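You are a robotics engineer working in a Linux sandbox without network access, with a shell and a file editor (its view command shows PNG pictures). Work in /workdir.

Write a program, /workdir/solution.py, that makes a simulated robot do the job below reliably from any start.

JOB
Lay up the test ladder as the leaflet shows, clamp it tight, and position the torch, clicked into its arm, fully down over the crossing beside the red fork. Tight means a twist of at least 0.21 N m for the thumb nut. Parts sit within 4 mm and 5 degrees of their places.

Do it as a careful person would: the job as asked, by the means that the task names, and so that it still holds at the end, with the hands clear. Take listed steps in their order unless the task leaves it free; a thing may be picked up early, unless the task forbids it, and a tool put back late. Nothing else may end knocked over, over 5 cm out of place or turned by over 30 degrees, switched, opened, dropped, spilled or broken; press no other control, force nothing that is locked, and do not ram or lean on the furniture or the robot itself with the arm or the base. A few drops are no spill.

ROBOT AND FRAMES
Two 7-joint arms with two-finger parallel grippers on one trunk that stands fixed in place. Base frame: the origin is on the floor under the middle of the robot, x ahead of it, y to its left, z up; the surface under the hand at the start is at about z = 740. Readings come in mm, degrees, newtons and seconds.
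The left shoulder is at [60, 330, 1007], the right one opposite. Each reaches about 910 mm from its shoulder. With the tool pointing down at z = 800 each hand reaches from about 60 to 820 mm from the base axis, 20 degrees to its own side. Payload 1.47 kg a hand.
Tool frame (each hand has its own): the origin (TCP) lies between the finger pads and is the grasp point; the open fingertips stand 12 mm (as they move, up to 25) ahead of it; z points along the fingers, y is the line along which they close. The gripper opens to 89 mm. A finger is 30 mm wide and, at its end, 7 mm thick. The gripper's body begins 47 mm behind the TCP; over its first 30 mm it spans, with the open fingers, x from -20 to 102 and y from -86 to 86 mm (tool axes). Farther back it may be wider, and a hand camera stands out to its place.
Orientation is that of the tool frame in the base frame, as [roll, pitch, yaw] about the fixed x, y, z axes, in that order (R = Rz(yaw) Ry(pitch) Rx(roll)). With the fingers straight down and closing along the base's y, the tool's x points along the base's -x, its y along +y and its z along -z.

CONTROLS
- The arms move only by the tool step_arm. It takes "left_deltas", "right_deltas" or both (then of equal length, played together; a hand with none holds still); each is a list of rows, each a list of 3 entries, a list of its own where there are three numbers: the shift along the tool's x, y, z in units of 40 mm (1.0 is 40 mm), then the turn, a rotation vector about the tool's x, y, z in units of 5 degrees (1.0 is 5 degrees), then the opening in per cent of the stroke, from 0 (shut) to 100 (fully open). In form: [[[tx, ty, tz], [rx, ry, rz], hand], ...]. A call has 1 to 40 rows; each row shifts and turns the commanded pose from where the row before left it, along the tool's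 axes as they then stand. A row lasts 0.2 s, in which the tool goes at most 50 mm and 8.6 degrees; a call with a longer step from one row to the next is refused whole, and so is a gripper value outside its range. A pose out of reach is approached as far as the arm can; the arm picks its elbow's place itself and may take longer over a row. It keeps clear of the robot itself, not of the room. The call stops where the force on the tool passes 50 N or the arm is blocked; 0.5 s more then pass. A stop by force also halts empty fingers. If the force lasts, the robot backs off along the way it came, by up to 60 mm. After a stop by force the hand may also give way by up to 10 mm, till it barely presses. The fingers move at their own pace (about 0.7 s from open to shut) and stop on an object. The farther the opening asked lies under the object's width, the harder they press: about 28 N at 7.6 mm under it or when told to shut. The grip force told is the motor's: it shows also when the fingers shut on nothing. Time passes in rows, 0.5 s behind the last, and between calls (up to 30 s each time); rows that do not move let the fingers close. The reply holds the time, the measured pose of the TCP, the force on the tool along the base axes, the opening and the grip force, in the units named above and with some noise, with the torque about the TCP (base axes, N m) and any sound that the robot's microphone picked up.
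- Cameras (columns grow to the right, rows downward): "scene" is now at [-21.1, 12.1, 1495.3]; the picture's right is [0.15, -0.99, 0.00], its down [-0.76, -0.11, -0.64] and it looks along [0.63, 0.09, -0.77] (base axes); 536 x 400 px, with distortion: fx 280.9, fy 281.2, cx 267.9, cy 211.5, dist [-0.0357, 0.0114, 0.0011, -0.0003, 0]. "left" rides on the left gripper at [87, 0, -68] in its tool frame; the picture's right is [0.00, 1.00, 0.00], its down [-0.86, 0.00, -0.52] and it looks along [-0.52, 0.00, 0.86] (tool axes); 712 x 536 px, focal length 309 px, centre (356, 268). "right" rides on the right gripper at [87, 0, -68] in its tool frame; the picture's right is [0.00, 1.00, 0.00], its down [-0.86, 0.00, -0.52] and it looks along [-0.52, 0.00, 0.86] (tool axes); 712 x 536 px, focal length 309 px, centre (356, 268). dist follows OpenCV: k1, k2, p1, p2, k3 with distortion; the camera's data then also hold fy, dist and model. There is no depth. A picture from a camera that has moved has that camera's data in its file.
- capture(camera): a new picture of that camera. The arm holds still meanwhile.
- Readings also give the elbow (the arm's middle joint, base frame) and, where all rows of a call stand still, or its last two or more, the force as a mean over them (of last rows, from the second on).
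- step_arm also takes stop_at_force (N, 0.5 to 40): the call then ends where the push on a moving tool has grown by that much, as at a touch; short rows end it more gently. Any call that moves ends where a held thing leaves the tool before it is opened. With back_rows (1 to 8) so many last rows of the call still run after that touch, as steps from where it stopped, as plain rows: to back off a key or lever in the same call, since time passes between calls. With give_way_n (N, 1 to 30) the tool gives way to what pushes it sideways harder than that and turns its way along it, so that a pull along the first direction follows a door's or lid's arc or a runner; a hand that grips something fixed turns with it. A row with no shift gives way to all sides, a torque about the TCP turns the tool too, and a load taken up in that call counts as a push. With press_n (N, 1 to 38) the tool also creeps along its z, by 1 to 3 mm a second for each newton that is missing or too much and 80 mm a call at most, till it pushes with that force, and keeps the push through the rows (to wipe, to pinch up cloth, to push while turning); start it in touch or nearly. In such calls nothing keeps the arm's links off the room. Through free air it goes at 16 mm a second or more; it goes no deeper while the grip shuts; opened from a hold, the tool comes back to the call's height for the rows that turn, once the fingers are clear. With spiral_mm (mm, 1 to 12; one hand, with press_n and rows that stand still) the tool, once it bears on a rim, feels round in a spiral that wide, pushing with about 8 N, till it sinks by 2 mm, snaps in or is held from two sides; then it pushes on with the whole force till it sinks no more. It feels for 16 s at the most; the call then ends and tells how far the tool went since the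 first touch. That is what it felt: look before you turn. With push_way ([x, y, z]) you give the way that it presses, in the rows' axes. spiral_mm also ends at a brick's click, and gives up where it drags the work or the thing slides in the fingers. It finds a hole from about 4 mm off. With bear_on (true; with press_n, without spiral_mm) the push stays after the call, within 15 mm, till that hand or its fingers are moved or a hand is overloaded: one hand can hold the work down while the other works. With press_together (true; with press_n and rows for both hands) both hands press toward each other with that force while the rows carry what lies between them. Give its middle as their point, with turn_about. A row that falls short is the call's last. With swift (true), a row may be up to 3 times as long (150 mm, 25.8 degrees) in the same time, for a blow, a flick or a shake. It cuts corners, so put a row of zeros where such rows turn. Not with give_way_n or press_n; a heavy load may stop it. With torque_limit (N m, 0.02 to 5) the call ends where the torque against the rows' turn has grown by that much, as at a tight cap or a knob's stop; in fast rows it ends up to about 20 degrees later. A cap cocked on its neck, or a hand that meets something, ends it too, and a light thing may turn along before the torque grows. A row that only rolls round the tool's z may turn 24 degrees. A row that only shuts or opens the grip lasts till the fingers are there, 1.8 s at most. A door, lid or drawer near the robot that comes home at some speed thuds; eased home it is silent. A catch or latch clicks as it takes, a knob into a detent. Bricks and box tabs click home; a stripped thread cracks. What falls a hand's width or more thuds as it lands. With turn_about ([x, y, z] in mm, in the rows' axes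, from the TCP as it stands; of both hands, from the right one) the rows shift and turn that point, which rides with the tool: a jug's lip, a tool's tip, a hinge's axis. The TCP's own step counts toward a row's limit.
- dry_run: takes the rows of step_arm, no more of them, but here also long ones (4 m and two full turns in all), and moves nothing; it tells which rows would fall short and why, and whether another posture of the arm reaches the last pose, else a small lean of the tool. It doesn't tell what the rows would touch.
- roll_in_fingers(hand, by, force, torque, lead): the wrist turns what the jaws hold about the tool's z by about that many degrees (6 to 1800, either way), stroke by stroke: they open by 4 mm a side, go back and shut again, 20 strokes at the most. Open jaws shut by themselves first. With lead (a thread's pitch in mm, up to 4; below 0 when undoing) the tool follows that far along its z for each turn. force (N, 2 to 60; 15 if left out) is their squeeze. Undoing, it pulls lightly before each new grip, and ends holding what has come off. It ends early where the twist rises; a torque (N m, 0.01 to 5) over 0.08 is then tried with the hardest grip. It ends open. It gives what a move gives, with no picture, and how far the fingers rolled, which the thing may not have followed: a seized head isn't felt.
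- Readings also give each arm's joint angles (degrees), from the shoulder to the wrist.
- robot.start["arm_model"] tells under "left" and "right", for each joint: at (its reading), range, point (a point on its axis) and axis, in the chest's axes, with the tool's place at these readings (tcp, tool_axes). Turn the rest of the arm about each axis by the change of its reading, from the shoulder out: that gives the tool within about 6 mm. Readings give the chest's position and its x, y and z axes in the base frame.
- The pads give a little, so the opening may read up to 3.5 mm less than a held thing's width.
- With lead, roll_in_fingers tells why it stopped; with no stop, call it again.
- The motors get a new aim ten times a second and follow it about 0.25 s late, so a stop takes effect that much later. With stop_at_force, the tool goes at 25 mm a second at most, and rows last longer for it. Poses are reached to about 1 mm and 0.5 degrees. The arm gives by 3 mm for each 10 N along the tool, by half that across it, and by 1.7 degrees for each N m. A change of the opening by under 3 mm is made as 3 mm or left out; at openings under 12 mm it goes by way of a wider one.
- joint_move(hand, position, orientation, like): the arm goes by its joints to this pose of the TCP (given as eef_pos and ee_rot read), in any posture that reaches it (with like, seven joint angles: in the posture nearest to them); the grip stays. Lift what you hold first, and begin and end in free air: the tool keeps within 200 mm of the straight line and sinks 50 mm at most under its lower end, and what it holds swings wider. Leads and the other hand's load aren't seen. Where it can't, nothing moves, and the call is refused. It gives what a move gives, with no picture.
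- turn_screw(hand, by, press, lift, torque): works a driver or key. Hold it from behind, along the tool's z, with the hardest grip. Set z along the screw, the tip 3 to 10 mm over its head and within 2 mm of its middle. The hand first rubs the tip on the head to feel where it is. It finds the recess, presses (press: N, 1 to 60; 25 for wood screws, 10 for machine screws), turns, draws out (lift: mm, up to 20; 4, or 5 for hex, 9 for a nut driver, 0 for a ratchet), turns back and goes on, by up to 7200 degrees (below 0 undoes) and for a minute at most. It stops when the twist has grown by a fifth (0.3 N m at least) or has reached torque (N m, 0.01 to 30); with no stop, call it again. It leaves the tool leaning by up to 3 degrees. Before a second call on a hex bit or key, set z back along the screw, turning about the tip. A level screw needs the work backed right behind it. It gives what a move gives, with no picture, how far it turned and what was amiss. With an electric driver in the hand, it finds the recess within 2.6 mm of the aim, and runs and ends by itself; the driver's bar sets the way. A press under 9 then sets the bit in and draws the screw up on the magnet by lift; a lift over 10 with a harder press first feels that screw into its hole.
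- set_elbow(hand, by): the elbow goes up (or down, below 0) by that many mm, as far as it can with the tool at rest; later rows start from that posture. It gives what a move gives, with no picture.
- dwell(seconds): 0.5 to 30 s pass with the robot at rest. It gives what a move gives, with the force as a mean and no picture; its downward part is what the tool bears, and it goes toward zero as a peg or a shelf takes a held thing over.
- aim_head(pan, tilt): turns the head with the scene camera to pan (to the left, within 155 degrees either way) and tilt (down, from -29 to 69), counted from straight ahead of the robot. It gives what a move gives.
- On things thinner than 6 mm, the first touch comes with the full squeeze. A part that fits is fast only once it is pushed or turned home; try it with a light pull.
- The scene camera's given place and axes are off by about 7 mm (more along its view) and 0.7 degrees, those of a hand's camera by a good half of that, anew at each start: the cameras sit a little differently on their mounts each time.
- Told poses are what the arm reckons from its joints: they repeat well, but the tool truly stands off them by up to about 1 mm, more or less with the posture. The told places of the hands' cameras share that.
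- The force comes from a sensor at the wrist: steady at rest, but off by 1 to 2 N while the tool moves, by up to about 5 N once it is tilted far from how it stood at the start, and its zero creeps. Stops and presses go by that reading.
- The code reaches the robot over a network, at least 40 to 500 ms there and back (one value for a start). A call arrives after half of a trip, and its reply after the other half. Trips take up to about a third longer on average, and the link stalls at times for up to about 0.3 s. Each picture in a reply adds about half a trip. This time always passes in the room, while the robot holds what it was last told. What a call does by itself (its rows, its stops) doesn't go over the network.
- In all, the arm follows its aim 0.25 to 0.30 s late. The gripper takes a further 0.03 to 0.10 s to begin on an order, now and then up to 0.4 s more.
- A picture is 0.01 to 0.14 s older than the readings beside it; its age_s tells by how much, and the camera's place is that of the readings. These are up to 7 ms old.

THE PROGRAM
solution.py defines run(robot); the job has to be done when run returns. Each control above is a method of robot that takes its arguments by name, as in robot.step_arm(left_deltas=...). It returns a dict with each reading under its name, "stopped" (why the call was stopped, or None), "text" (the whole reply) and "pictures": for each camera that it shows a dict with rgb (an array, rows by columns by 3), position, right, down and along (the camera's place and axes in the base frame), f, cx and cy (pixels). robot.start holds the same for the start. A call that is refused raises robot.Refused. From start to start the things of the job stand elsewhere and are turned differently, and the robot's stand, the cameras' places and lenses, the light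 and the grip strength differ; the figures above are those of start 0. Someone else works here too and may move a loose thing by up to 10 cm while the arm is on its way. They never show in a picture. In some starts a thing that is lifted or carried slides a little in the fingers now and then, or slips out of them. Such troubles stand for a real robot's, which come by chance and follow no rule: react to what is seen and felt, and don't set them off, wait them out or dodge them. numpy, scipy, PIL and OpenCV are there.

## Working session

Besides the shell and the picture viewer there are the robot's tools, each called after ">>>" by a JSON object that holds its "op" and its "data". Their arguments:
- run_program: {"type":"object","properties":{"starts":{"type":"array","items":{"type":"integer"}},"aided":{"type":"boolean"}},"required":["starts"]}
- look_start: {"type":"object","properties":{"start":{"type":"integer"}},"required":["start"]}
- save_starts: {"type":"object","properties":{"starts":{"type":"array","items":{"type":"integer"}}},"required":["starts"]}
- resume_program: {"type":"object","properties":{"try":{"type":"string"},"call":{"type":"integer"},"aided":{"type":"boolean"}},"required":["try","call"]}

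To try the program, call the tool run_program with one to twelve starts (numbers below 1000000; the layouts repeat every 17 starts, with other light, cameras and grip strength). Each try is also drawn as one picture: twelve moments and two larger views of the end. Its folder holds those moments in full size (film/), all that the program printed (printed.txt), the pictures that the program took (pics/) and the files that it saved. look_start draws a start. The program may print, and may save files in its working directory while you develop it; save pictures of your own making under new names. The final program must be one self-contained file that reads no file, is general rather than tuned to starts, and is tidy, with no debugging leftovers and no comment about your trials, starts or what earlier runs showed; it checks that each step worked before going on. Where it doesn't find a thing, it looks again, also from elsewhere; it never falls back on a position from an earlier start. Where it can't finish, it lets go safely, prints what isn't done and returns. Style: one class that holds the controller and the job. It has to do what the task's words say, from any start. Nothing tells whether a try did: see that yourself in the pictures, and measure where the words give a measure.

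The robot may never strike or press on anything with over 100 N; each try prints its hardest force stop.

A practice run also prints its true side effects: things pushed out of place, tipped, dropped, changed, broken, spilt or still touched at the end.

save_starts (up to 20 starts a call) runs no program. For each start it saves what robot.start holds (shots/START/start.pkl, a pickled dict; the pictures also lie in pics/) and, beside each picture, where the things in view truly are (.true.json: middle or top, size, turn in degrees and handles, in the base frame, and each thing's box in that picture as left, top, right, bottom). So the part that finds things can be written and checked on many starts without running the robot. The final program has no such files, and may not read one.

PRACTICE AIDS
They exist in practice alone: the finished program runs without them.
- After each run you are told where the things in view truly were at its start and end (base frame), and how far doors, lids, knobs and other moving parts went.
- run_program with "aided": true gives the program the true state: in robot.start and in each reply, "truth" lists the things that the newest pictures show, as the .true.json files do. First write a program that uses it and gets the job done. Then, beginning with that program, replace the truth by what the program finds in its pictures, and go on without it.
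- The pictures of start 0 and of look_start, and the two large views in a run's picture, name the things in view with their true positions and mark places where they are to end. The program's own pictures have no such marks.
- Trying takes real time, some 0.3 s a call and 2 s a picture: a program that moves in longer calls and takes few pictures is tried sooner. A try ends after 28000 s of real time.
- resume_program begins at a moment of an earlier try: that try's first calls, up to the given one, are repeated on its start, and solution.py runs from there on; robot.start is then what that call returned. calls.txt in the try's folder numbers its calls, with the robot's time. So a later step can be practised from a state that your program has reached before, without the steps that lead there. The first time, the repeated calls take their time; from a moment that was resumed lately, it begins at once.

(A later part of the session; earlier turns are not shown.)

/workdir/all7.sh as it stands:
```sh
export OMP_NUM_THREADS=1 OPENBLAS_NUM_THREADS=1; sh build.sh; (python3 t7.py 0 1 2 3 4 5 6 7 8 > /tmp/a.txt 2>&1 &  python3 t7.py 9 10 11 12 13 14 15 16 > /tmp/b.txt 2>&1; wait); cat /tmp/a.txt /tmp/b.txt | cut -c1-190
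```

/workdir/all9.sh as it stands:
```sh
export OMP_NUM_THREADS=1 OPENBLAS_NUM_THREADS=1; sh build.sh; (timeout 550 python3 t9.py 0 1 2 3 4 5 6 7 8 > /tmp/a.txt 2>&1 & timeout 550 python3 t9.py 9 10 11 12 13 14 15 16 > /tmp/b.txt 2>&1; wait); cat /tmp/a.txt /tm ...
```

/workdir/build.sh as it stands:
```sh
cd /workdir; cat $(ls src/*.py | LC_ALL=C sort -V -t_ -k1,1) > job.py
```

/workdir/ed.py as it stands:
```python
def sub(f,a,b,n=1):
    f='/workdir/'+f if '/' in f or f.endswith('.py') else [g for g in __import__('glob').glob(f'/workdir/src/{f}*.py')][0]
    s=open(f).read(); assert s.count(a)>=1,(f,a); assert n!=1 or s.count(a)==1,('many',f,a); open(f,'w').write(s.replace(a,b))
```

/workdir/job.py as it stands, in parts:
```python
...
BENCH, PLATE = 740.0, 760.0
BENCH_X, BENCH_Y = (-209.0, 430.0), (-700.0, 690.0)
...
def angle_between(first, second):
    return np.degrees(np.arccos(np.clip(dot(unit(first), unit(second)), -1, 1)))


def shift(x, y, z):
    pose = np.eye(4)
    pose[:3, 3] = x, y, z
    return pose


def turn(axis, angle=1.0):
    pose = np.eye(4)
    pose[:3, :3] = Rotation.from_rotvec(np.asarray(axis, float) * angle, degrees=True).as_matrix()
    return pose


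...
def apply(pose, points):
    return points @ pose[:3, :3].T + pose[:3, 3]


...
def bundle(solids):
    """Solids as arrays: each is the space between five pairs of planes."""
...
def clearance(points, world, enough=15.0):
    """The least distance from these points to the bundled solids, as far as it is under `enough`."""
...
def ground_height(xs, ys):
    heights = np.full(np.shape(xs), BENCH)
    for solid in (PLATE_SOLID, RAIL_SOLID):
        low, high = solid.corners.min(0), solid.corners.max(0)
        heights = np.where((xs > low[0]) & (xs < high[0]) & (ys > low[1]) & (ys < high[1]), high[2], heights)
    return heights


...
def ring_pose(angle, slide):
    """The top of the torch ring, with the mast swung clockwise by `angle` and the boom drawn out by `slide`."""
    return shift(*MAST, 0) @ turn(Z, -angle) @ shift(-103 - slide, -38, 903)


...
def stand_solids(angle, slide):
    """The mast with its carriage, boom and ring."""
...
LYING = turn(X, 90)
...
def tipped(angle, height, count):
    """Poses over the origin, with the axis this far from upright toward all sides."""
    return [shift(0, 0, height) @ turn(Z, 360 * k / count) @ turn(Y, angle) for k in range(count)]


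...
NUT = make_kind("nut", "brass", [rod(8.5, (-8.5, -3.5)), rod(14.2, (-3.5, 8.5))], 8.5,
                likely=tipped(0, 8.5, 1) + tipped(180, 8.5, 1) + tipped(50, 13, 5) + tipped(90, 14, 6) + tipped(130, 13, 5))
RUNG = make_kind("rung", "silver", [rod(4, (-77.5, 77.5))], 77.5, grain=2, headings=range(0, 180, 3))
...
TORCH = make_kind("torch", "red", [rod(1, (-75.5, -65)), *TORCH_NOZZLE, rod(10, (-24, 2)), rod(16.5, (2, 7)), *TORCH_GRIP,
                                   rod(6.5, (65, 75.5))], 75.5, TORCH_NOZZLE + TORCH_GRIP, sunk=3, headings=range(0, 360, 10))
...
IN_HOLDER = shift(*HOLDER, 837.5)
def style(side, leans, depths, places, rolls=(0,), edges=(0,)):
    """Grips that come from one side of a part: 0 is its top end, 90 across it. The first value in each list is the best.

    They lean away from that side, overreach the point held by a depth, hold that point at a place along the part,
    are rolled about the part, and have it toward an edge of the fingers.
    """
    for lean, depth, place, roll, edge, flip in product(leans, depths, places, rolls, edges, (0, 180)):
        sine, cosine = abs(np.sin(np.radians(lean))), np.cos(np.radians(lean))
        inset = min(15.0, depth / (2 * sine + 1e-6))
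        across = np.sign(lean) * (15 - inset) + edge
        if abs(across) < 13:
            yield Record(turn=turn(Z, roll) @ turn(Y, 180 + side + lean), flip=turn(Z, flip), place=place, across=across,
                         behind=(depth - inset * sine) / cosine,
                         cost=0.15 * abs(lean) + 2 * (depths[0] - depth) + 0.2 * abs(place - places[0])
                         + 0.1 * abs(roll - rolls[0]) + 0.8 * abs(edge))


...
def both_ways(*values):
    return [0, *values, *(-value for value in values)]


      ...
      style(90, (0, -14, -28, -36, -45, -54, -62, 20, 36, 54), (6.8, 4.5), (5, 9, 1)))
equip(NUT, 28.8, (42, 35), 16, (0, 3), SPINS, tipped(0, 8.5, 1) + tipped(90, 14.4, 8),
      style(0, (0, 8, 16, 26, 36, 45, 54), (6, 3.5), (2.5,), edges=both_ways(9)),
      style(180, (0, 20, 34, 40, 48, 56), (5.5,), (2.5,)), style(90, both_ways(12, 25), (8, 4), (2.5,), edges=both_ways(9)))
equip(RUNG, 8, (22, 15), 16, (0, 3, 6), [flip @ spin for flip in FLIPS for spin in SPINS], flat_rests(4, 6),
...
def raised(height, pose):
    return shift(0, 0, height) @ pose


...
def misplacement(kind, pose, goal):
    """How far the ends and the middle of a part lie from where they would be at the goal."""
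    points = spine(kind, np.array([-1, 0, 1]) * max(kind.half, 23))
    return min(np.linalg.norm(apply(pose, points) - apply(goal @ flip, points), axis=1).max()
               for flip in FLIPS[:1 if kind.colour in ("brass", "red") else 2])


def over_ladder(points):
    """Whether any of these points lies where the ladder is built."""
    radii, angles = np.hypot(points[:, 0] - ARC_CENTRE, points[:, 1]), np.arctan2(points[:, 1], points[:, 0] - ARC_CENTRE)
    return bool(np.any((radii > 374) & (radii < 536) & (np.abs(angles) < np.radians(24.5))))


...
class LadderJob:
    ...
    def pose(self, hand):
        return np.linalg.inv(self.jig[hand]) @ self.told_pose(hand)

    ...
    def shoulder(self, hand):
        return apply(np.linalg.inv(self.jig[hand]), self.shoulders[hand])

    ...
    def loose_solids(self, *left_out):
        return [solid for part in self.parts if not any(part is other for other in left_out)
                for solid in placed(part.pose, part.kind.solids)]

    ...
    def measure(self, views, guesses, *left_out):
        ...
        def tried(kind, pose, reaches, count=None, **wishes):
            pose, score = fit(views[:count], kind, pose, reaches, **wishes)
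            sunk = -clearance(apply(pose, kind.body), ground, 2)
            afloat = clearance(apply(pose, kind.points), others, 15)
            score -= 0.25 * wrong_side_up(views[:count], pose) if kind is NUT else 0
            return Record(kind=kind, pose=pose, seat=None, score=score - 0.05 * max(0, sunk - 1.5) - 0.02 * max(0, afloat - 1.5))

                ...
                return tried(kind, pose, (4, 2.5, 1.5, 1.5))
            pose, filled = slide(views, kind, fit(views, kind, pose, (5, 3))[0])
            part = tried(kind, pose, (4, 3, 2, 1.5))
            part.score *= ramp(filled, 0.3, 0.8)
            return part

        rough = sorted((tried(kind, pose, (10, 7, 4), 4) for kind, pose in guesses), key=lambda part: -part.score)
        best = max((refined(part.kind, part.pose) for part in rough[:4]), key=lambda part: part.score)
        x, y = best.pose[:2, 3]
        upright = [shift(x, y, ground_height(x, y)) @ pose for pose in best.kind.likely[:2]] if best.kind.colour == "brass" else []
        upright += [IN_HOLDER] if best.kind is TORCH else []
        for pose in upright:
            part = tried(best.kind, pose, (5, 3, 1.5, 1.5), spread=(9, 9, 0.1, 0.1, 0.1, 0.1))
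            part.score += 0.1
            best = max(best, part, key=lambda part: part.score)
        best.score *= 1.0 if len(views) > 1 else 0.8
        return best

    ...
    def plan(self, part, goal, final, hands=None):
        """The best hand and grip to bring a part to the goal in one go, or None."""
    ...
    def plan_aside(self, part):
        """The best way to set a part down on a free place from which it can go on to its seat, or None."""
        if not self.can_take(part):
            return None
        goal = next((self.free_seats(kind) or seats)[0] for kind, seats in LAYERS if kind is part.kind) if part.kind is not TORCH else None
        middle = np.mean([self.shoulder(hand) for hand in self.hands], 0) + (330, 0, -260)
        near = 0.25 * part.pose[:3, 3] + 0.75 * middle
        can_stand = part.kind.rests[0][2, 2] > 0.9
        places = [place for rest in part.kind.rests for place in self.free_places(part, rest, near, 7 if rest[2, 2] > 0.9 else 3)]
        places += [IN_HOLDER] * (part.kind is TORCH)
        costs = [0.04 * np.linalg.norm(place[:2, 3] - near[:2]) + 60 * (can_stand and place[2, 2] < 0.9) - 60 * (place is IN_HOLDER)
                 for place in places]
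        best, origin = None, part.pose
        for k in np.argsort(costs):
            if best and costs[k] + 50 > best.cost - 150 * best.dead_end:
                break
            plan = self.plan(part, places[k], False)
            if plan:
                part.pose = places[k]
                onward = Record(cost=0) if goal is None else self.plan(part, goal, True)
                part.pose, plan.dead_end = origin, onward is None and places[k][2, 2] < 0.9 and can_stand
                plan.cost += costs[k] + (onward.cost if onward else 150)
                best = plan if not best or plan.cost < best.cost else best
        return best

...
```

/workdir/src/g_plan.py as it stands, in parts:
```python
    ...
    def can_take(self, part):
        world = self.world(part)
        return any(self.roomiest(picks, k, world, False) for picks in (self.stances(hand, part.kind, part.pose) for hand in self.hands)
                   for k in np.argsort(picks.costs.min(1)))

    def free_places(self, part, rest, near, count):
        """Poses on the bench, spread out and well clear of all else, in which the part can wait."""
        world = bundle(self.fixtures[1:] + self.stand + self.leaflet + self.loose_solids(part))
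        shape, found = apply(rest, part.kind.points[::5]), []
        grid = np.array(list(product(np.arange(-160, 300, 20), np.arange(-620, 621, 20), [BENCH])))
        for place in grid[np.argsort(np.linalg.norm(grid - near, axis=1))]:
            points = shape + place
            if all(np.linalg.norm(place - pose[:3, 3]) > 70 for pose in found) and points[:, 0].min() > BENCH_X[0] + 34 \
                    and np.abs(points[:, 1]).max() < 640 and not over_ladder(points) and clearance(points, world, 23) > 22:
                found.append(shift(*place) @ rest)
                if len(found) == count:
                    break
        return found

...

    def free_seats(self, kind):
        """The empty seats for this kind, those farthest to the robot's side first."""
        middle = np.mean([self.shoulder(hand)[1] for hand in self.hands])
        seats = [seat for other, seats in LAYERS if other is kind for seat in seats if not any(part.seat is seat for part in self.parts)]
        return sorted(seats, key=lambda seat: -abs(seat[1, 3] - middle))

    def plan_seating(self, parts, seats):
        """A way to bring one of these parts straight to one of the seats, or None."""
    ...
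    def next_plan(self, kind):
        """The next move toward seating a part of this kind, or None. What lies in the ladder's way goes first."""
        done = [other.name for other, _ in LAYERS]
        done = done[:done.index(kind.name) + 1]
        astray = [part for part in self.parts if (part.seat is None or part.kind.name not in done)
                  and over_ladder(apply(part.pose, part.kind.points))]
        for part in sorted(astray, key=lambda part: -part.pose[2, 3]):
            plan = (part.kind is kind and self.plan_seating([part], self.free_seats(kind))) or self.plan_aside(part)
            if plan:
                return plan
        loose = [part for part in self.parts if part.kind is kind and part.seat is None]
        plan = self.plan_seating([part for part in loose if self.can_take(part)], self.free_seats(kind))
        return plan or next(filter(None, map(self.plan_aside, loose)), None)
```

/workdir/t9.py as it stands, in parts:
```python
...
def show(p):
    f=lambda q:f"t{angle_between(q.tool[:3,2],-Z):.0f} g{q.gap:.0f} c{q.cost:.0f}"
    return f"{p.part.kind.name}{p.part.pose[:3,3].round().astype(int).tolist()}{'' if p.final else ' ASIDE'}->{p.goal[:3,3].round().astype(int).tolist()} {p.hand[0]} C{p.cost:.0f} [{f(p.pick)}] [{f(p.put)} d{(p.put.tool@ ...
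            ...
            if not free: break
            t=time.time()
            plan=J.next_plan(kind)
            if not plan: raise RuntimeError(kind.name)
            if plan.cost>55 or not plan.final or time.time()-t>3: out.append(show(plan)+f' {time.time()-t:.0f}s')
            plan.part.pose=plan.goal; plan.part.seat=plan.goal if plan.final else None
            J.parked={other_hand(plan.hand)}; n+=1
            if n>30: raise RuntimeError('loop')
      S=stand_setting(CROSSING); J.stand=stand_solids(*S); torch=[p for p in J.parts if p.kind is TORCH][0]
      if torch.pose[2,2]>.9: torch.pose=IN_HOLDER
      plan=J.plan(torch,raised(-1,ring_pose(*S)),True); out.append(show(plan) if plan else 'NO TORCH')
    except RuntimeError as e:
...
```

```bash
cd /workdir; python3 - <<'E'
from ed import sub
sub('a3','''        inset = min(15.0, depth / (2 * sine + 1e-6))
        across = np.sign(lean) * (15 - inset) + edge
        if abs(across) < 13:
            yield Record(turn=turn(Z, roll) @ turn(Y, 180 + side + lean), flip=turn(Z, flip), place=place, across=across,
                         behind=(depth - inset * sine) / cosine,
                         cost=0.15 * abs(lean) + 2 * (depths[0] - depth) + 0.2 * abs(place - places[0])
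''','''        inset = min(15.0, depth / (2 * sine + 1e-6)) + edge
        behind = (depth - inset * sine) / cosine
        if abs(15 - inset) < 13.4 and behind > 1.2:
            yield Record(turn=turn(Z, roll) @ turn(Y, 180 + side + lean), flip=turn(Z, flip), place=place,
                         across=np.copysign(1, lean) * (15 - inset), behind=behind,
                         cost=0.15 * abs(lean) + 2 * max(0, depths[0] - depth) + 0.2 * abs(place - places[0])
''')
sub('a3','''tipped(0, 8.5, 1) + tipped(90, 14.4, 8),
      style(0, (0, 8, 16, 26, 36, 45, 54), (6, 3.5), (2.5,), edges=both_ways(9)),
      style(180, (0, 20, 34, 40, 48, 56), (5.5,), (2.5,)),''','''tipped(0, 8.5, 1) + tipped(90, 15.5, 8),
      style(0, (0, 8, 16, 26), (6, 3.5), (2.5,), edges=both_ways(9)), style(0, (36, 45, 54, 62), (10.5, 6), (2.5,), edges=both_ways(3.5)),
      style(180, (0, 20, 36, 48, 56, 62), (8,), (0,), edges=(0, 2, 3.5)),''')
sub('g_','places[k], False)\n            if plan:','places[k], False)\n            if plan:')
sub('g_','''        places += [IN_HOLDER] * (part.kind is TORCH)
''','''        places = [place for place in places + [IN_HOLDER] * (part.kind is TORCH) if misplacement(part.kind, part.pose, place) > 15]
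''')
sub('t9.py','''            t=time.time()
''','''            t=time.time()
            if any(p.seat is None and p.pose[0,3]>100 and abs(p.pose[1,3]+298)<90 for p in J.parts): J.stand=stand_solids(0,90)
''')
sub('t9.py',"if plan.cost>55 or not plan.final or time.time()-t>3:","if plan.cost>55 or (not plan.final and not (plan.part.kind is NUT and plan.cost<40)) or time.time()-t>5:")
sub('t9.py',"if n>30:","if n>22:")
sub('t9.py',"out.append(show(plan) if plan else 'NO TORCH')","out+=[] if plan else ['NO TORCH']")
E
sh all9.sh
```

```text
0 18 moves 46 s
   nut[4, -56, 768] ASIDE->[-160, -260, 748] r C174 [t26 g42 c6] [t26 g39 c7 d0] 11s
   nut[-160, -260, 748] ASIDE->[-160, -500, 748] r C56 [t26 g42 c7] [t26 g39 c7 d0] 18s
1 16 moves 8 s

2 17 moves 23 s
   nut[-9, 135, 769] ASIDE->[200, -20, 748] l C62 [t16 g42 c6] [t16 g39 c9 d0] 8s
3 19 moves 37 s
   nut[28, 61, 769] ASIDE->[200, -200, 748] l C26 [t0 g42 c12] [t0 g39 c1 d0] 6s
   pin[110, -120, 758] ASIDE->[200, -260, 763] l C64 [t13 g26 c15] [t54 g24 c24 d0] 14s
   short bar[-64, 455, 747]->[-61, 0, 767] l C57 [t21 g20 c17] [t21 g24 c20 d6] 1s
4 18 moves 15 s
   pin[-180, 2, 747]->[0, -115, 767] r C72 [t55 g26 c35] [t36 g24 c15 d4] 1s
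5 17 moves 28 s
   nut[-58, 117, 769] ASIDE->[140, -220, 748] r C56 [t8 g42 c5] [t8 g39 c10 d0] 6s
   rung[-46, -334, 753]->[-35, 129, 778] r C41 [t22 g22 c17] [t28 g12 c11 d0] 5s
6 5 moves 26 s
   pin[-44, 246, 747] ASIDE->[200, 160, 763] l C87 [t30 g26 c13] [t62 g24 c34 d0] 5s
   FAIL pin
     [ 109.7 -169.8  758.8] [0.75 0.03 0.66] ['l pick 81/0', 'l put 86/56', 'r pick 71/0', 'r put 86/55']
7 18 moves 25 s
   nut[-70, -51, 770] ASIDE->[140, -220, 748] r C59 [t9 g42 c2] [t0 g39 c10 d0] 7s
   nut[-49, -123, 768] ASIDE->[200, -180, 748] r C53 [t0 g42 c2] [t0 g39 c7 d0] 5s
8 13 moves 30 s
   nut[4, -11, 769] ASIDE->[200, 0, 748] l C37 [t8 g42 c2] [t8 g39 c4 d0] 5s
   FAIL rung
     [ 169.6 -419.4  741.3] [ 0.4  -0.92  0.  ] ['l pick 0/0', 'l put 148/128', 'r pick 0/0', 'r put 148/128']
9 19 moves 34 s
   nut[8, -153, 769] ASIDE->[120, -360, 748] l C39 [t16 g42 c6] [t16 g39 c6 d0] 5s
   long bar[-4, 479, 747] ASIDE->[40, -540, 747] l C100 [t16 g20 c34] [t17 g19 c10 d0] 13s
10 18 moves 27 s
   nut[-20, -80, 769] ASIDE->[200, -120, 748] l C59 [t26 g42 c6] [t26 g39 c6 d0] 7s
   nut[-30, 87, 769] ASIDE->[200, -60, 748] l C27 [t8 g42 c3] [t8 g39 c3 d0] 7s
11 23 moves 153 s
   nut[-27, -69, 769] ASIDE->[-160, -260, 748] r C173 [t26 g42 c6] [t26 g39 c7 d0] 13s
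   pin[-70, 243, 746] ASIDE->[-100, -240, 763] l C85 [t37 g26 c13] [t54 g24 c32 d0] 5s
   nut[-160, -260, 748] ASIDE->[-80, -260, 748] r C182 [t26 g42 c7] [t26 g39 c7 d0] 19s
   nut[-80, -260, 748] ASIDE->[-160, -260, 748] r C172 [t26 g42 c7] [t26 g39 c7 d0] 18s
   nut[-160, -260, 748] ASIDE->[-80, -260, 748] r C174 [t26 g42 c7] [t26 g39 c7 d0] 17s
   nut[-80, -260, 748] ASIDE->[-160, -260, 748] r C172 [t26 g42 c7] [t26 g39 c7 d0] 17s
   nut[-160, -260, 748] ASIDE->[-80, -260, 748] r C174 [t26 g42 c7] [t26 g39 c7 d0] 16s
   nut[-80, -260, 748] ASIDE->[-160, -260, 748] r C172 [t26 g42 c7] [t26 g39 c7 d0] 14s
   nut[-160, -260, 748] ASIDE->[-80, -260, 748] r C174 [t26 g42 c7] [t26 g39 c7 d0] 14s
   FAIL loop
     [ -80.  -260.   748.5] [0. 0. 1.] ['l pick 54/7', 'l put 68/68', 'r pick 54/13', 'r put 40/38']
     [ 118.3 -214.7  752.7] [0.71 0.05 0.71] ['l pick 24/0', 'l put 68/68', 'r pick 35/0', 'r put 40/38']
12 17 moves 11 s

13 17 moves 27 s
   nut[129, -225, 748] ASIDE->[200, -160, 748] r C39 [t8 g42 c13] [t8 g39 c6 d0] 14s
   NO TORCH
14 23 moves 41 s
   nut[33, -40, 769] ASIDE->[-100, -500, 748] l C60 [t8 g42 c8] [t8 g39 c4 d0] 16s
   pin[206, -177, 763]->[0, -115, 767] r C69 [t48 g26 c35] [t48 g24 c18 d0] 2s
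   nut[75, 247, 749] ASIDE->[-160, -240, 756] l C268 [t56 g42 c30] [t34 g39 c12 d0] 1s
   nut[-160, -240, 756] ASIDE->[-160, -260, 756] r C249 [t15 g42 c6] [t30 g33 c15 d0] 2s
   nut[-160, -260, 756] ASIDE->[-160, -240, 756] r C240 [t30 g35 c15] [t15 g39 c6 d0] 1s
   nut[-160, -240, 756] ASIDE->[-160, -260, 756] r C241 [t15 g42 c6] [t30 g33 c15 d0] 1s
   nut[-160, -260, 756] ASIDE->[-160, -240, 756] r C240 [t30 g35 c15] [t15 g39 c6 d0] 1s
   nut[-160, -240, 756] ASIDE->[-160, -260, 756] r C241 [t15 g42 c6] [t30 g33 c15 d0] 1s
   nut[-160, -260, 756] ASIDE->[-160, -240, 756] r C240 [t30 g35 c15] [t15 g39 c6 d0] 1s
   FAIL loop
     [-160.  -240.   755.5] [0.71 0.71 0.  ] ['l pick 48/31', 'l put 68/68', 'r pick 37/33', 'r put 68/66']
15 23 moves 155 s
   nut[-3, -124, 768] ASIDE->[-160, -260, 748] r C174 [t26 g42 c6] [t26 g39 c7 d0] 16s
   torch[138, -33, 774] ASIDE->[140, -148, 838] l C-12 [t38 g44 c8] [t54 g38 c23 d0] 1s
   long bar[-4, 401, 759] ASIDE->[40, 540, 747] l C56 [t1 g28 c3] [t0 g24 c2 d0] 7s
   long bar[40, 540, 747] ASIDE->[100, 540, 747] l C65 [t12 g28 c4] [t12 g24 c4 d0] 8s
   long bar[100, 540, 747] ASIDE->[0, 540, 747] l C67 [t12 g28 c8] [t12 g24 c5 d0] 5s
   long bar[0, 540, 747] ASIDE->[80, 540, 747] l C62 [t0 g28 c2] [t0 g24 c6 d0] 8s
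   long bar[80, 540, 747] ASIDE->[0, 540, 747] l C61 [t0 g28 c6] [t0 g24 c2 d0] 4s
   long bar[0, 540, 747] ASIDE->[80, 540, 747] l C62 [t0 g28 c2] [t0 g24 c6 d0] 7s
   long bar[80, 540, 747] ASIDE->[0, 540, 747] l C61 [t0 g28 c6] [t0 g24 c2 d0] 4s
   long bar[0, 540, 747] ASIDE->[80, 540, 747] l C62 [t0 g28 c2] [t0 g24 c6 d0] 8s
   long bar[80, 540, 747] ASIDE->[0, 540, 747] l C61 [t0 g28 c6] [t0 g24 c2 d0] 4s
   long bar[0, 540, 747] ASIDE->[80, 540, 747] l C62 [t0 g28 c2] [t0 g24 c6 d0] 8s
   long bar[80, 540, 747] ASIDE->[0, 540, 747] l C61 [t0 g28 c6] [t0 g24 c2 d0] 5s
   long bar[0, 540, 747] ASIDE->[80, 540, 747] l C62 [t0 g28 c2] [t0 g24 c6 d0] 8s
   long bar[80, 540, 747] ASIDE->[0, 540, 747] l C61 [t0 g28 c6] [t0 g24 c2 d0] 5s
   long bar[0, 540, 747] ASIDE->[80, 540, 747] l C62 [t0 g28 c2] [t0 g24 c6 d0] 9s
   long bar[80, 540, 747] ASIDE->[0, 540, 747] l C61 [t0 g28 c6] [t0 g24 c2 d0] 5s
   long bar[0, 540, 747] ASIDE->[80, 540, 747] l C62 [t0 g28 c2] [t0 g24 c6 d0] 9s
   long bar[80, 540, 747] ASIDE->[0, 540, 747] l C61 [t0 g28 c6] [t0 g24 c2 d0] 5s
   FAIL loop
     [  0. 540. 747.] [-1.  0.  0.] ['l pick 326/326', 'l put 813/345', 'r pick 0/0', 'r put 541/282']
16 23 moves 39 s
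   nut[22, -12, 769] ASIDE->[140, -220, 748] l C41 [t8 g42 c4] [t8 g39 c9 d0] 5s
   nut[15, -347, 754] ASIDE->[-40, -320, 756] l C252 [t40 g42 c14] [t30 g33 c11 d0] 6s
   nut[-40, -320, 756] ASIDE->[-60, -320, 756] l C241 [t30 g35 c11] [t30 g33 c11 d0] 1s
   nut[-60, -320, 756] ASIDE->[-60, -320, 756] l C250 [t38 g35 c14] [t38 g33 c14 d0] 2s
   nut[-60, -320, 756] ASIDE->[-60, -320, 756] l C250 [t38 g35 c14] [t38 g33 c14 d0] 2s
   nut[-60, -320, 756] ASIDE->[-60, -320, 756] l C250 [t38 g35 c14] [t38 g33 c14 d0] 1s
   nut[-60, -320, 756] ASIDE->[-60, -320, 756] l C250 [t38 g35 c14] [t38 g33 c14 d0] 2s
   nut[-60, -320, 756] ASIDE->[-60, -320, 756] l C250 [t38 g35 c14] [t38 g33 c14 d0] 1s
   FAIL loop
     [ -60.  -320.   755.5] [0.71 0.71 0.  ] ['l pick 48/1', 'l put 68/60', 'r pick 37/1', 'r put 68/66']
```

```bash
cd /workdir; python3 - <<'E'
from ed import sub
s=open('src/g_plan.py').read()
a=s.index('    def free_places('); b=s.index('    def free_seats(')
s=s[:a]+'''    def waiting_places(self, part):
        """Free places on the bench for a part, with their costs: open to above, in easy reach, away from the edge."""
        kind, world = part.kind, bundle(self.fixtures[1:] + self.stand + self.leaflet + self.loose_solids(part))
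        grid = np.array(list(product(np.arange(-172, 300, 16), np.arange(-620, 621, 20), [BENCH])))
        tall = world.high[:, 2] > 830
        outside = np.maximum(np.maximum(world.low[tall] - grid[:, None], grid[:, None] - world.high[tall]), 0)[..., :2]
        costs = 0.4 * np.maximum(0, 130 - np.linalg.norm(outside, axis=2).min(1)) + 0.3 * np.maximum(0, -140 - grid[:, 0])
        costs += 0.02 * np.linalg.norm(grid - part.pose[:3, 3], axis=1)
        for hand in self.hands:
            reach = np.linalg.norm((grid - self.shoulder(hand))[:, :2], axis=1)
            costs += 0.1 * np.maximum(0, reach - 620) + 0.3 * np.maximum(0, 340 - reach)
        places = [(-40, IN_HOLDER)] * (kind is TORCH)
        for rest in kind.rests:
            shape, found, steady = apply(rest, kind.points[::5]), [], kind is NUT and rest[2, 2] > 0.9
            extra = 0.05 * angle_between(rest[:3, 2], part.pose[:3, 2]) + 60 * (kind.rests[0][2, 2] - rest[2, 2] > 0.5)
            for k in np.argsort(costs):
                points = shape + grid[k]
                if points[:, 0].min() > BENCH_X[0] + (20 if steady else 40) and np.abs(points[:, 1]).max() < 640 \\
                        and all(np.linalg.norm(grid[k] - place) > 90 for place in found) \\
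                        and not over_ladder(points) and clearance(points, world, 18) > 17:
                    found.append(grid[k])
                    places.append((costs[k] + extra, shift(*grid[k]) @ rest))
                    if len(found) == (6 if rest[2, 2] > 0.9 else 2):
                        break
        return sorted((place for place in places if misplacement(kind, part.pose, place[1]) > 15), key=lambda place: place[0])

    def plan_aside(self, part, goals=()):
        """A way to set a part down so that it can go on to one of the goals, if any are given; or None.

        A nut that is merely turned nearer to upright counts as well.
        """
        if not self.can_take(part):
            return None
        origin, plans = part.pose, []
        for cost, place in self.waiting_places(part):
            if len(plans) == 2 or (plans and cost > plans[0].cost - 30):
                break
            plan = self.plan(part, place, False)
            if plan:
                part.pose = place
                onward = next(filter(None, (self.plan(part, goal, True) for goal in goals)), None)
                part.pose, righted = origin, part.kind is NUT and place[2, 2] > origin[2, 2] + 0.25
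                plan.cost += cost + (onward.cost if onward else 40)
                plans += [plan] * bool(onward or righted or not goals)
        return min(plans, key=lambda plan: plan.cost, default=None)

'''+s[b:]
s=s.replace('''        plan = self.plan_seating([part for part in loose if self.can_take(part)], self.free_seats(kind))
        return plan or next(filter(None, map(self.plan_aside, loose)), None)''','''        seats = self.free_seats(kind)
        plan = self.plan_seating([part for part in loose if self.can_take(part)], seats)
        return plan or next(filter(None, (self.plan_aside(part, seats[:2]) for part in loose)), None)''')
s=s.replace('''            plan = (part.kind is kind and self.plan_seating([part], self.free_seats(kind))) or self.plan_aside(part)
            if plan:
                return plan
''','''            plan = (part.kind is kind and self.plan_seating([part], self.free_seats(kind))) or self.plan_aside(part)
            if plan:
                return plan
''')
open('src/g_plan.py','w').write(s)
sub('f_','''        x, y = best.pose[:2, 3]
        upright = [shift(x, y, ground_height(x, y)) @ pose for pose in best.kind.likely[:2]] if best.kind.colour == "brass" else []
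        upright += [IN_HOLDER] if best.kind is TORCH else []
        for pose in upright:
            part = tried(best.kind, pose, (5, 3, 1.5, 1.5), spread=(9, 9, 0.1, 0.1, 0.1, 0.1))
''','''        for pose, spread in tidy_poses(best.kind, best.pose):
            part = tried(best.kind, pose, (4, 2.5, 1.5, 1.5), spread=spread)
''')
sub('a3','''def over_ladder(points):''','''def tidy_poses(kind, pose):
    """Poses near this one in which such a part rests squarely, each with the ways in which it may still be adjusted."""
    x, y = pose[:2, 3]
    sideways, level = (9, 9, 0.1, 0.1, 0.1, 0.1), (9, 0.1, 9, 0.1, 9, 0.1)
    if kind.colour == "brass":
        return [(shift(x, y, ground_height(x, y)) @ rest, sideways) for rest in kind.likely[:2]]
    if kind is TORCH:
        return [(IN_HOLDER, (1, 1, 0.1, 0.1, 0.1, 0.1))]
    flat = turn(Z, np.degrees(np.arctan2(pose[0, 2], -pose[1, 2]))) @ LYING
    poses = [shift(x, y, height + kind.rests[0][2, 3]) @ flat @ roll for height in (BENCH, 752) for roll in (np.eye(4), turn(Z, 180))]
    return [(tidy, level) for tidy in poses[::2 if kind is RUNG else 1] if misplacement(kind, pose, tidy) < 5]


def over_ladder(points):''')
sub('t9.py',"out+=[] if plan else ['NO TORCH']","out+=[] if plan else ['NO DIRECT TORCH', show(J.plan_aside(torch,[raised(-1,ring_pose(*S))]))]")
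E
sh all7.sh | grep -v torch | grep -v "^[0-9]"; sh all9.sh
```

```text
      nut [124. -13. 767.] t5 err [-0.1  0.3 -0.7] tilt 0 sc 0.73
      nut [-69. -51. 768.] t0 err [-0.5  0.3  2.1] tilt 9 sc 0.79
      long bar [ -4. 385. 759.] t0 err [ 2.2 -0.2 -0.1] tilt 0 sc 0.89
      nut [ 118. -217.  753.] t45 err [ 0.4  2.3 -0.3] tilt 45 sc 0.57
      short bar [ -4. 327. 759.] t0 err [-0.3  0.6  1.6] tilt 4 sc 0.80
      rung [-175. -339.  753.] t7 err [-0.4 -2.3  0.2] tilt 6 sc 0.87
      long bar [ 73. 387. 756.] t25 err [-4.5  1.3 -0.9] tilt 27 sc 0.81
      strap [ -4. 266. 757.] t0 err [0.4 2.2 0.2] tilt 0 sc 0.95
      pin [100. -64. 763.] t0 err [-0.2  0.6 -0. ] tilt 0 sc 0.55
      nut [  14. -348.  754.] t57 err [ 1.1  0.8 -0.1] tilt 52 sc 0.77
0 17 moves 18 s
   nut[4, -56, 768] ASIDE->[-172, 40, 748] r C55 [t0 g42 c1] [t0 g39 c0 d0] 0s
1 16 moves 7 s

2 17 moves 15 s
   nut[-9, 135, 769] ASIDE->[-172, 60, 748] l C63 [t8 g42 c4] [t8 g39 c5 d0] 1s
Traceback (most recent call last):
  File "/workdir/t9.py", line 28, in <module>
    S=stand_setting(CROSSING); J.stand=stand_solids(*S); torch=[p for p in J.parts if p.kind is TORCH][0]
                                                               ~~~~~~~~~~~~~~~~~~~~~~~~~~~~~~~~~~~~~~~^^^
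IndexError: list index out of range
9 19 moves 16 s
   nut[8, -153, 769] ASIDE->[116, -440, 748] l C65 [t16 g42 c6] [t16 g39 c5 d0] 3s
   nut[25, 57, 769] ASIDE->[180, -420, 748] l C58 [t0 g42 c7] [t0 g39 c1 d0] 0s
   long bar[-4, 479, 747] ASIDE->[4, -540, 747] l C100 [t17 g20 c32] [t17 g19 c11 d0] 3s
10 18 moves 12 s
   nut[-20, -80, 769] ASIDE->[-172, -80, 748] r C53 [t0 g42 c0] [t0 g39 c0 d0] 1s
   nut[-30, 87, 769] ASIDE->[-172, 20, 748] r C65 [t8 g42 c2] [t8 g39 c2 d0] 1s
11 17 moves 19 s
   nut[-27, -69, 769] ASIDE->[-172, -60, 748] r C53 [t0 g42 c0] [t0 g39 c0 d0] 0s
   pin[-70, 242, 746] ASIDE->[-92, 380, 763] l C104 [t37 g26 c12] [t54 g24 c35 d0] 2s
   FAIL nut
     [ 118.3 -214.7  752.7] [0.71 0.05 0.71] ['l pick 24/0', 'l put 68/68', 'r pick 35/0', 'r put 68/65']
12 17 moves 10 s
   nut[15, 14, 769] ASIDE->[-172, 20, 748] r C56 [t0 g42 c1] [t0 g39 c2 d0] 1s
13 17 moves 20 s
   nut[129, -225, 748] ASIDE->[-172, -140, 748] r C48 [t8 g42 c13] [t8 g39 c3 d0] 7s
   NO DIRECT TORCH
   torch[211, 13, 756] ASIDE->[212, -280, 754] r C95 [t22 g44 c33] [t18 g38 c5 d0]
14 17 moves 28 s
   nut[33, -40, 769] ASIDE->[-172, -140, 748] l C74 [t0 g35 c13] [t0 g39 c7 d0] 2s
   pin[206, -177, 763]->[0, -115, 767] r C68 [t48 g26 c35] [t48 g24 c18 d0] 3s
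   nut[75, 247, 749] ASIDE->[-140, -500, 756] l C179 [t56 g42 c30] [t34 g39 c11 d0] 1s
   FAIL nut
     [-140.  -500.   755.5] [-0.71 -0.71  0.  ] ['l pick 43/42', 'l put 68/68', 'r pick 41/41', 'r put 68/66']
15 23 moves 104 s
   nut[-3, -124, 768] ASIDE->[-172, -120, 748] l C56 [t0 g42 c3] [t0 g39 c0 d0] 4s
   torch[138, -33, 774] ASIDE->[140, -148, 838] l C37 [t38 g44 c8] [t54 g38 c23 d0] 1s
   long bar[-4, 401, 759] ASIDE->[20, 540, 747] l C86 [t0 g28 c3] [t0 g24 c2 d0] 5s
   long bar[20, 540, 747] ASIDE->[52, 560, 747] l C92 [t0 g28 c2] [t0 g24 c2 d0] 5s
   long bar[52, 560, 747] ASIDE->[20, 540, 747] l C84 [t0 g28 c2] [t0 g24 c2 d0] 4s
   long bar[20, 540, 747] ASIDE->[52, 560, 747] l C92 [t0 g28 c2] [t0 g24 c2 d0] 5s
   long bar[52, 560, 747] ASIDE->[20, 540, 747] l C84 [t0 g28 c2] [t0 g24 c2 d0] 4s
   long bar[20, 540, 747] ASIDE->[52, 560, 747] l C92 [t0 g28 c2] [t0 g24 c2 d0] 5s
   long bar[52, 560, 747] ASIDE->[20, 540, 747] l C84 [t0 g28 c2] [t0 g24 c2 d0] 4s
   long bar[20, 540, 747] ASIDE->[52, 560, 747] l C92 [t0 g28 c2] [t0 g24 c2 d0] 4s
   long bar[52, 560, 747] ASIDE->[20, 540, 747] l C84 [t0 g28 c2] [t0 g24 c2 d0] 4s
   long bar[20, 540, 747] ASIDE->[52, 560, 747] l C92 [t0 g28 c2] [t0 g24 c2 d0] 5s
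   long bar[52, 560, 747] ASIDE->[20, 540, 747] l C84 [t0 g28 c2] [t0 g24 c2 d0] 4s
   long bar[20, 540, 747] ASIDE->[52, 560, 747] l C92 [t0 g28 c2] [t0 g24 c2 d0] 5s
   long bar[52, 560, 747] ASIDE->[20, 540, 747] l C84 [t0 g28 c2] [t0 g24 c2 d0] 4s
   long bar[20, 540, 747] ASIDE->[52, 560, 747] l C92 [t0 g28 c2] [t0 g24 c2 d0] 5s
   long bar[52, 560, 747] ASIDE->[20, 540, 747] l C84 [t0 g28 c2] [t0 g24 c2 d0] 4s
   long bar[20, 540, 747] ASIDE->[52, 560, 747] l C92 [t0 g28 c2] [t0 g24 c2 d0] 5s
   long bar[52, 560, 747] ASIDE->[20, 540, 747] l C84 [t0 g28 c2] [t0 g24 c2 d0] 4s
   FAIL loop
     [ 20. 540. 747.] [ 1. -0.  0.] ['l pick 300/300', 'l put 813/345', 'r pick 0/0', 'r put 541/282']
16 16 moves 24 s
   nut[22, -12, 769] ASIDE->[-76, -500, 748] l C53 [t0 g42 c3] [t0 g39 c0 d0] 0s
   FAIL nut
     [  15.  -347.2  753.9] [0.53 0.59 0.61] ['l pick 79/3', 'l put 68/60', 'r pick 49/1', 'r put 68/66']
```

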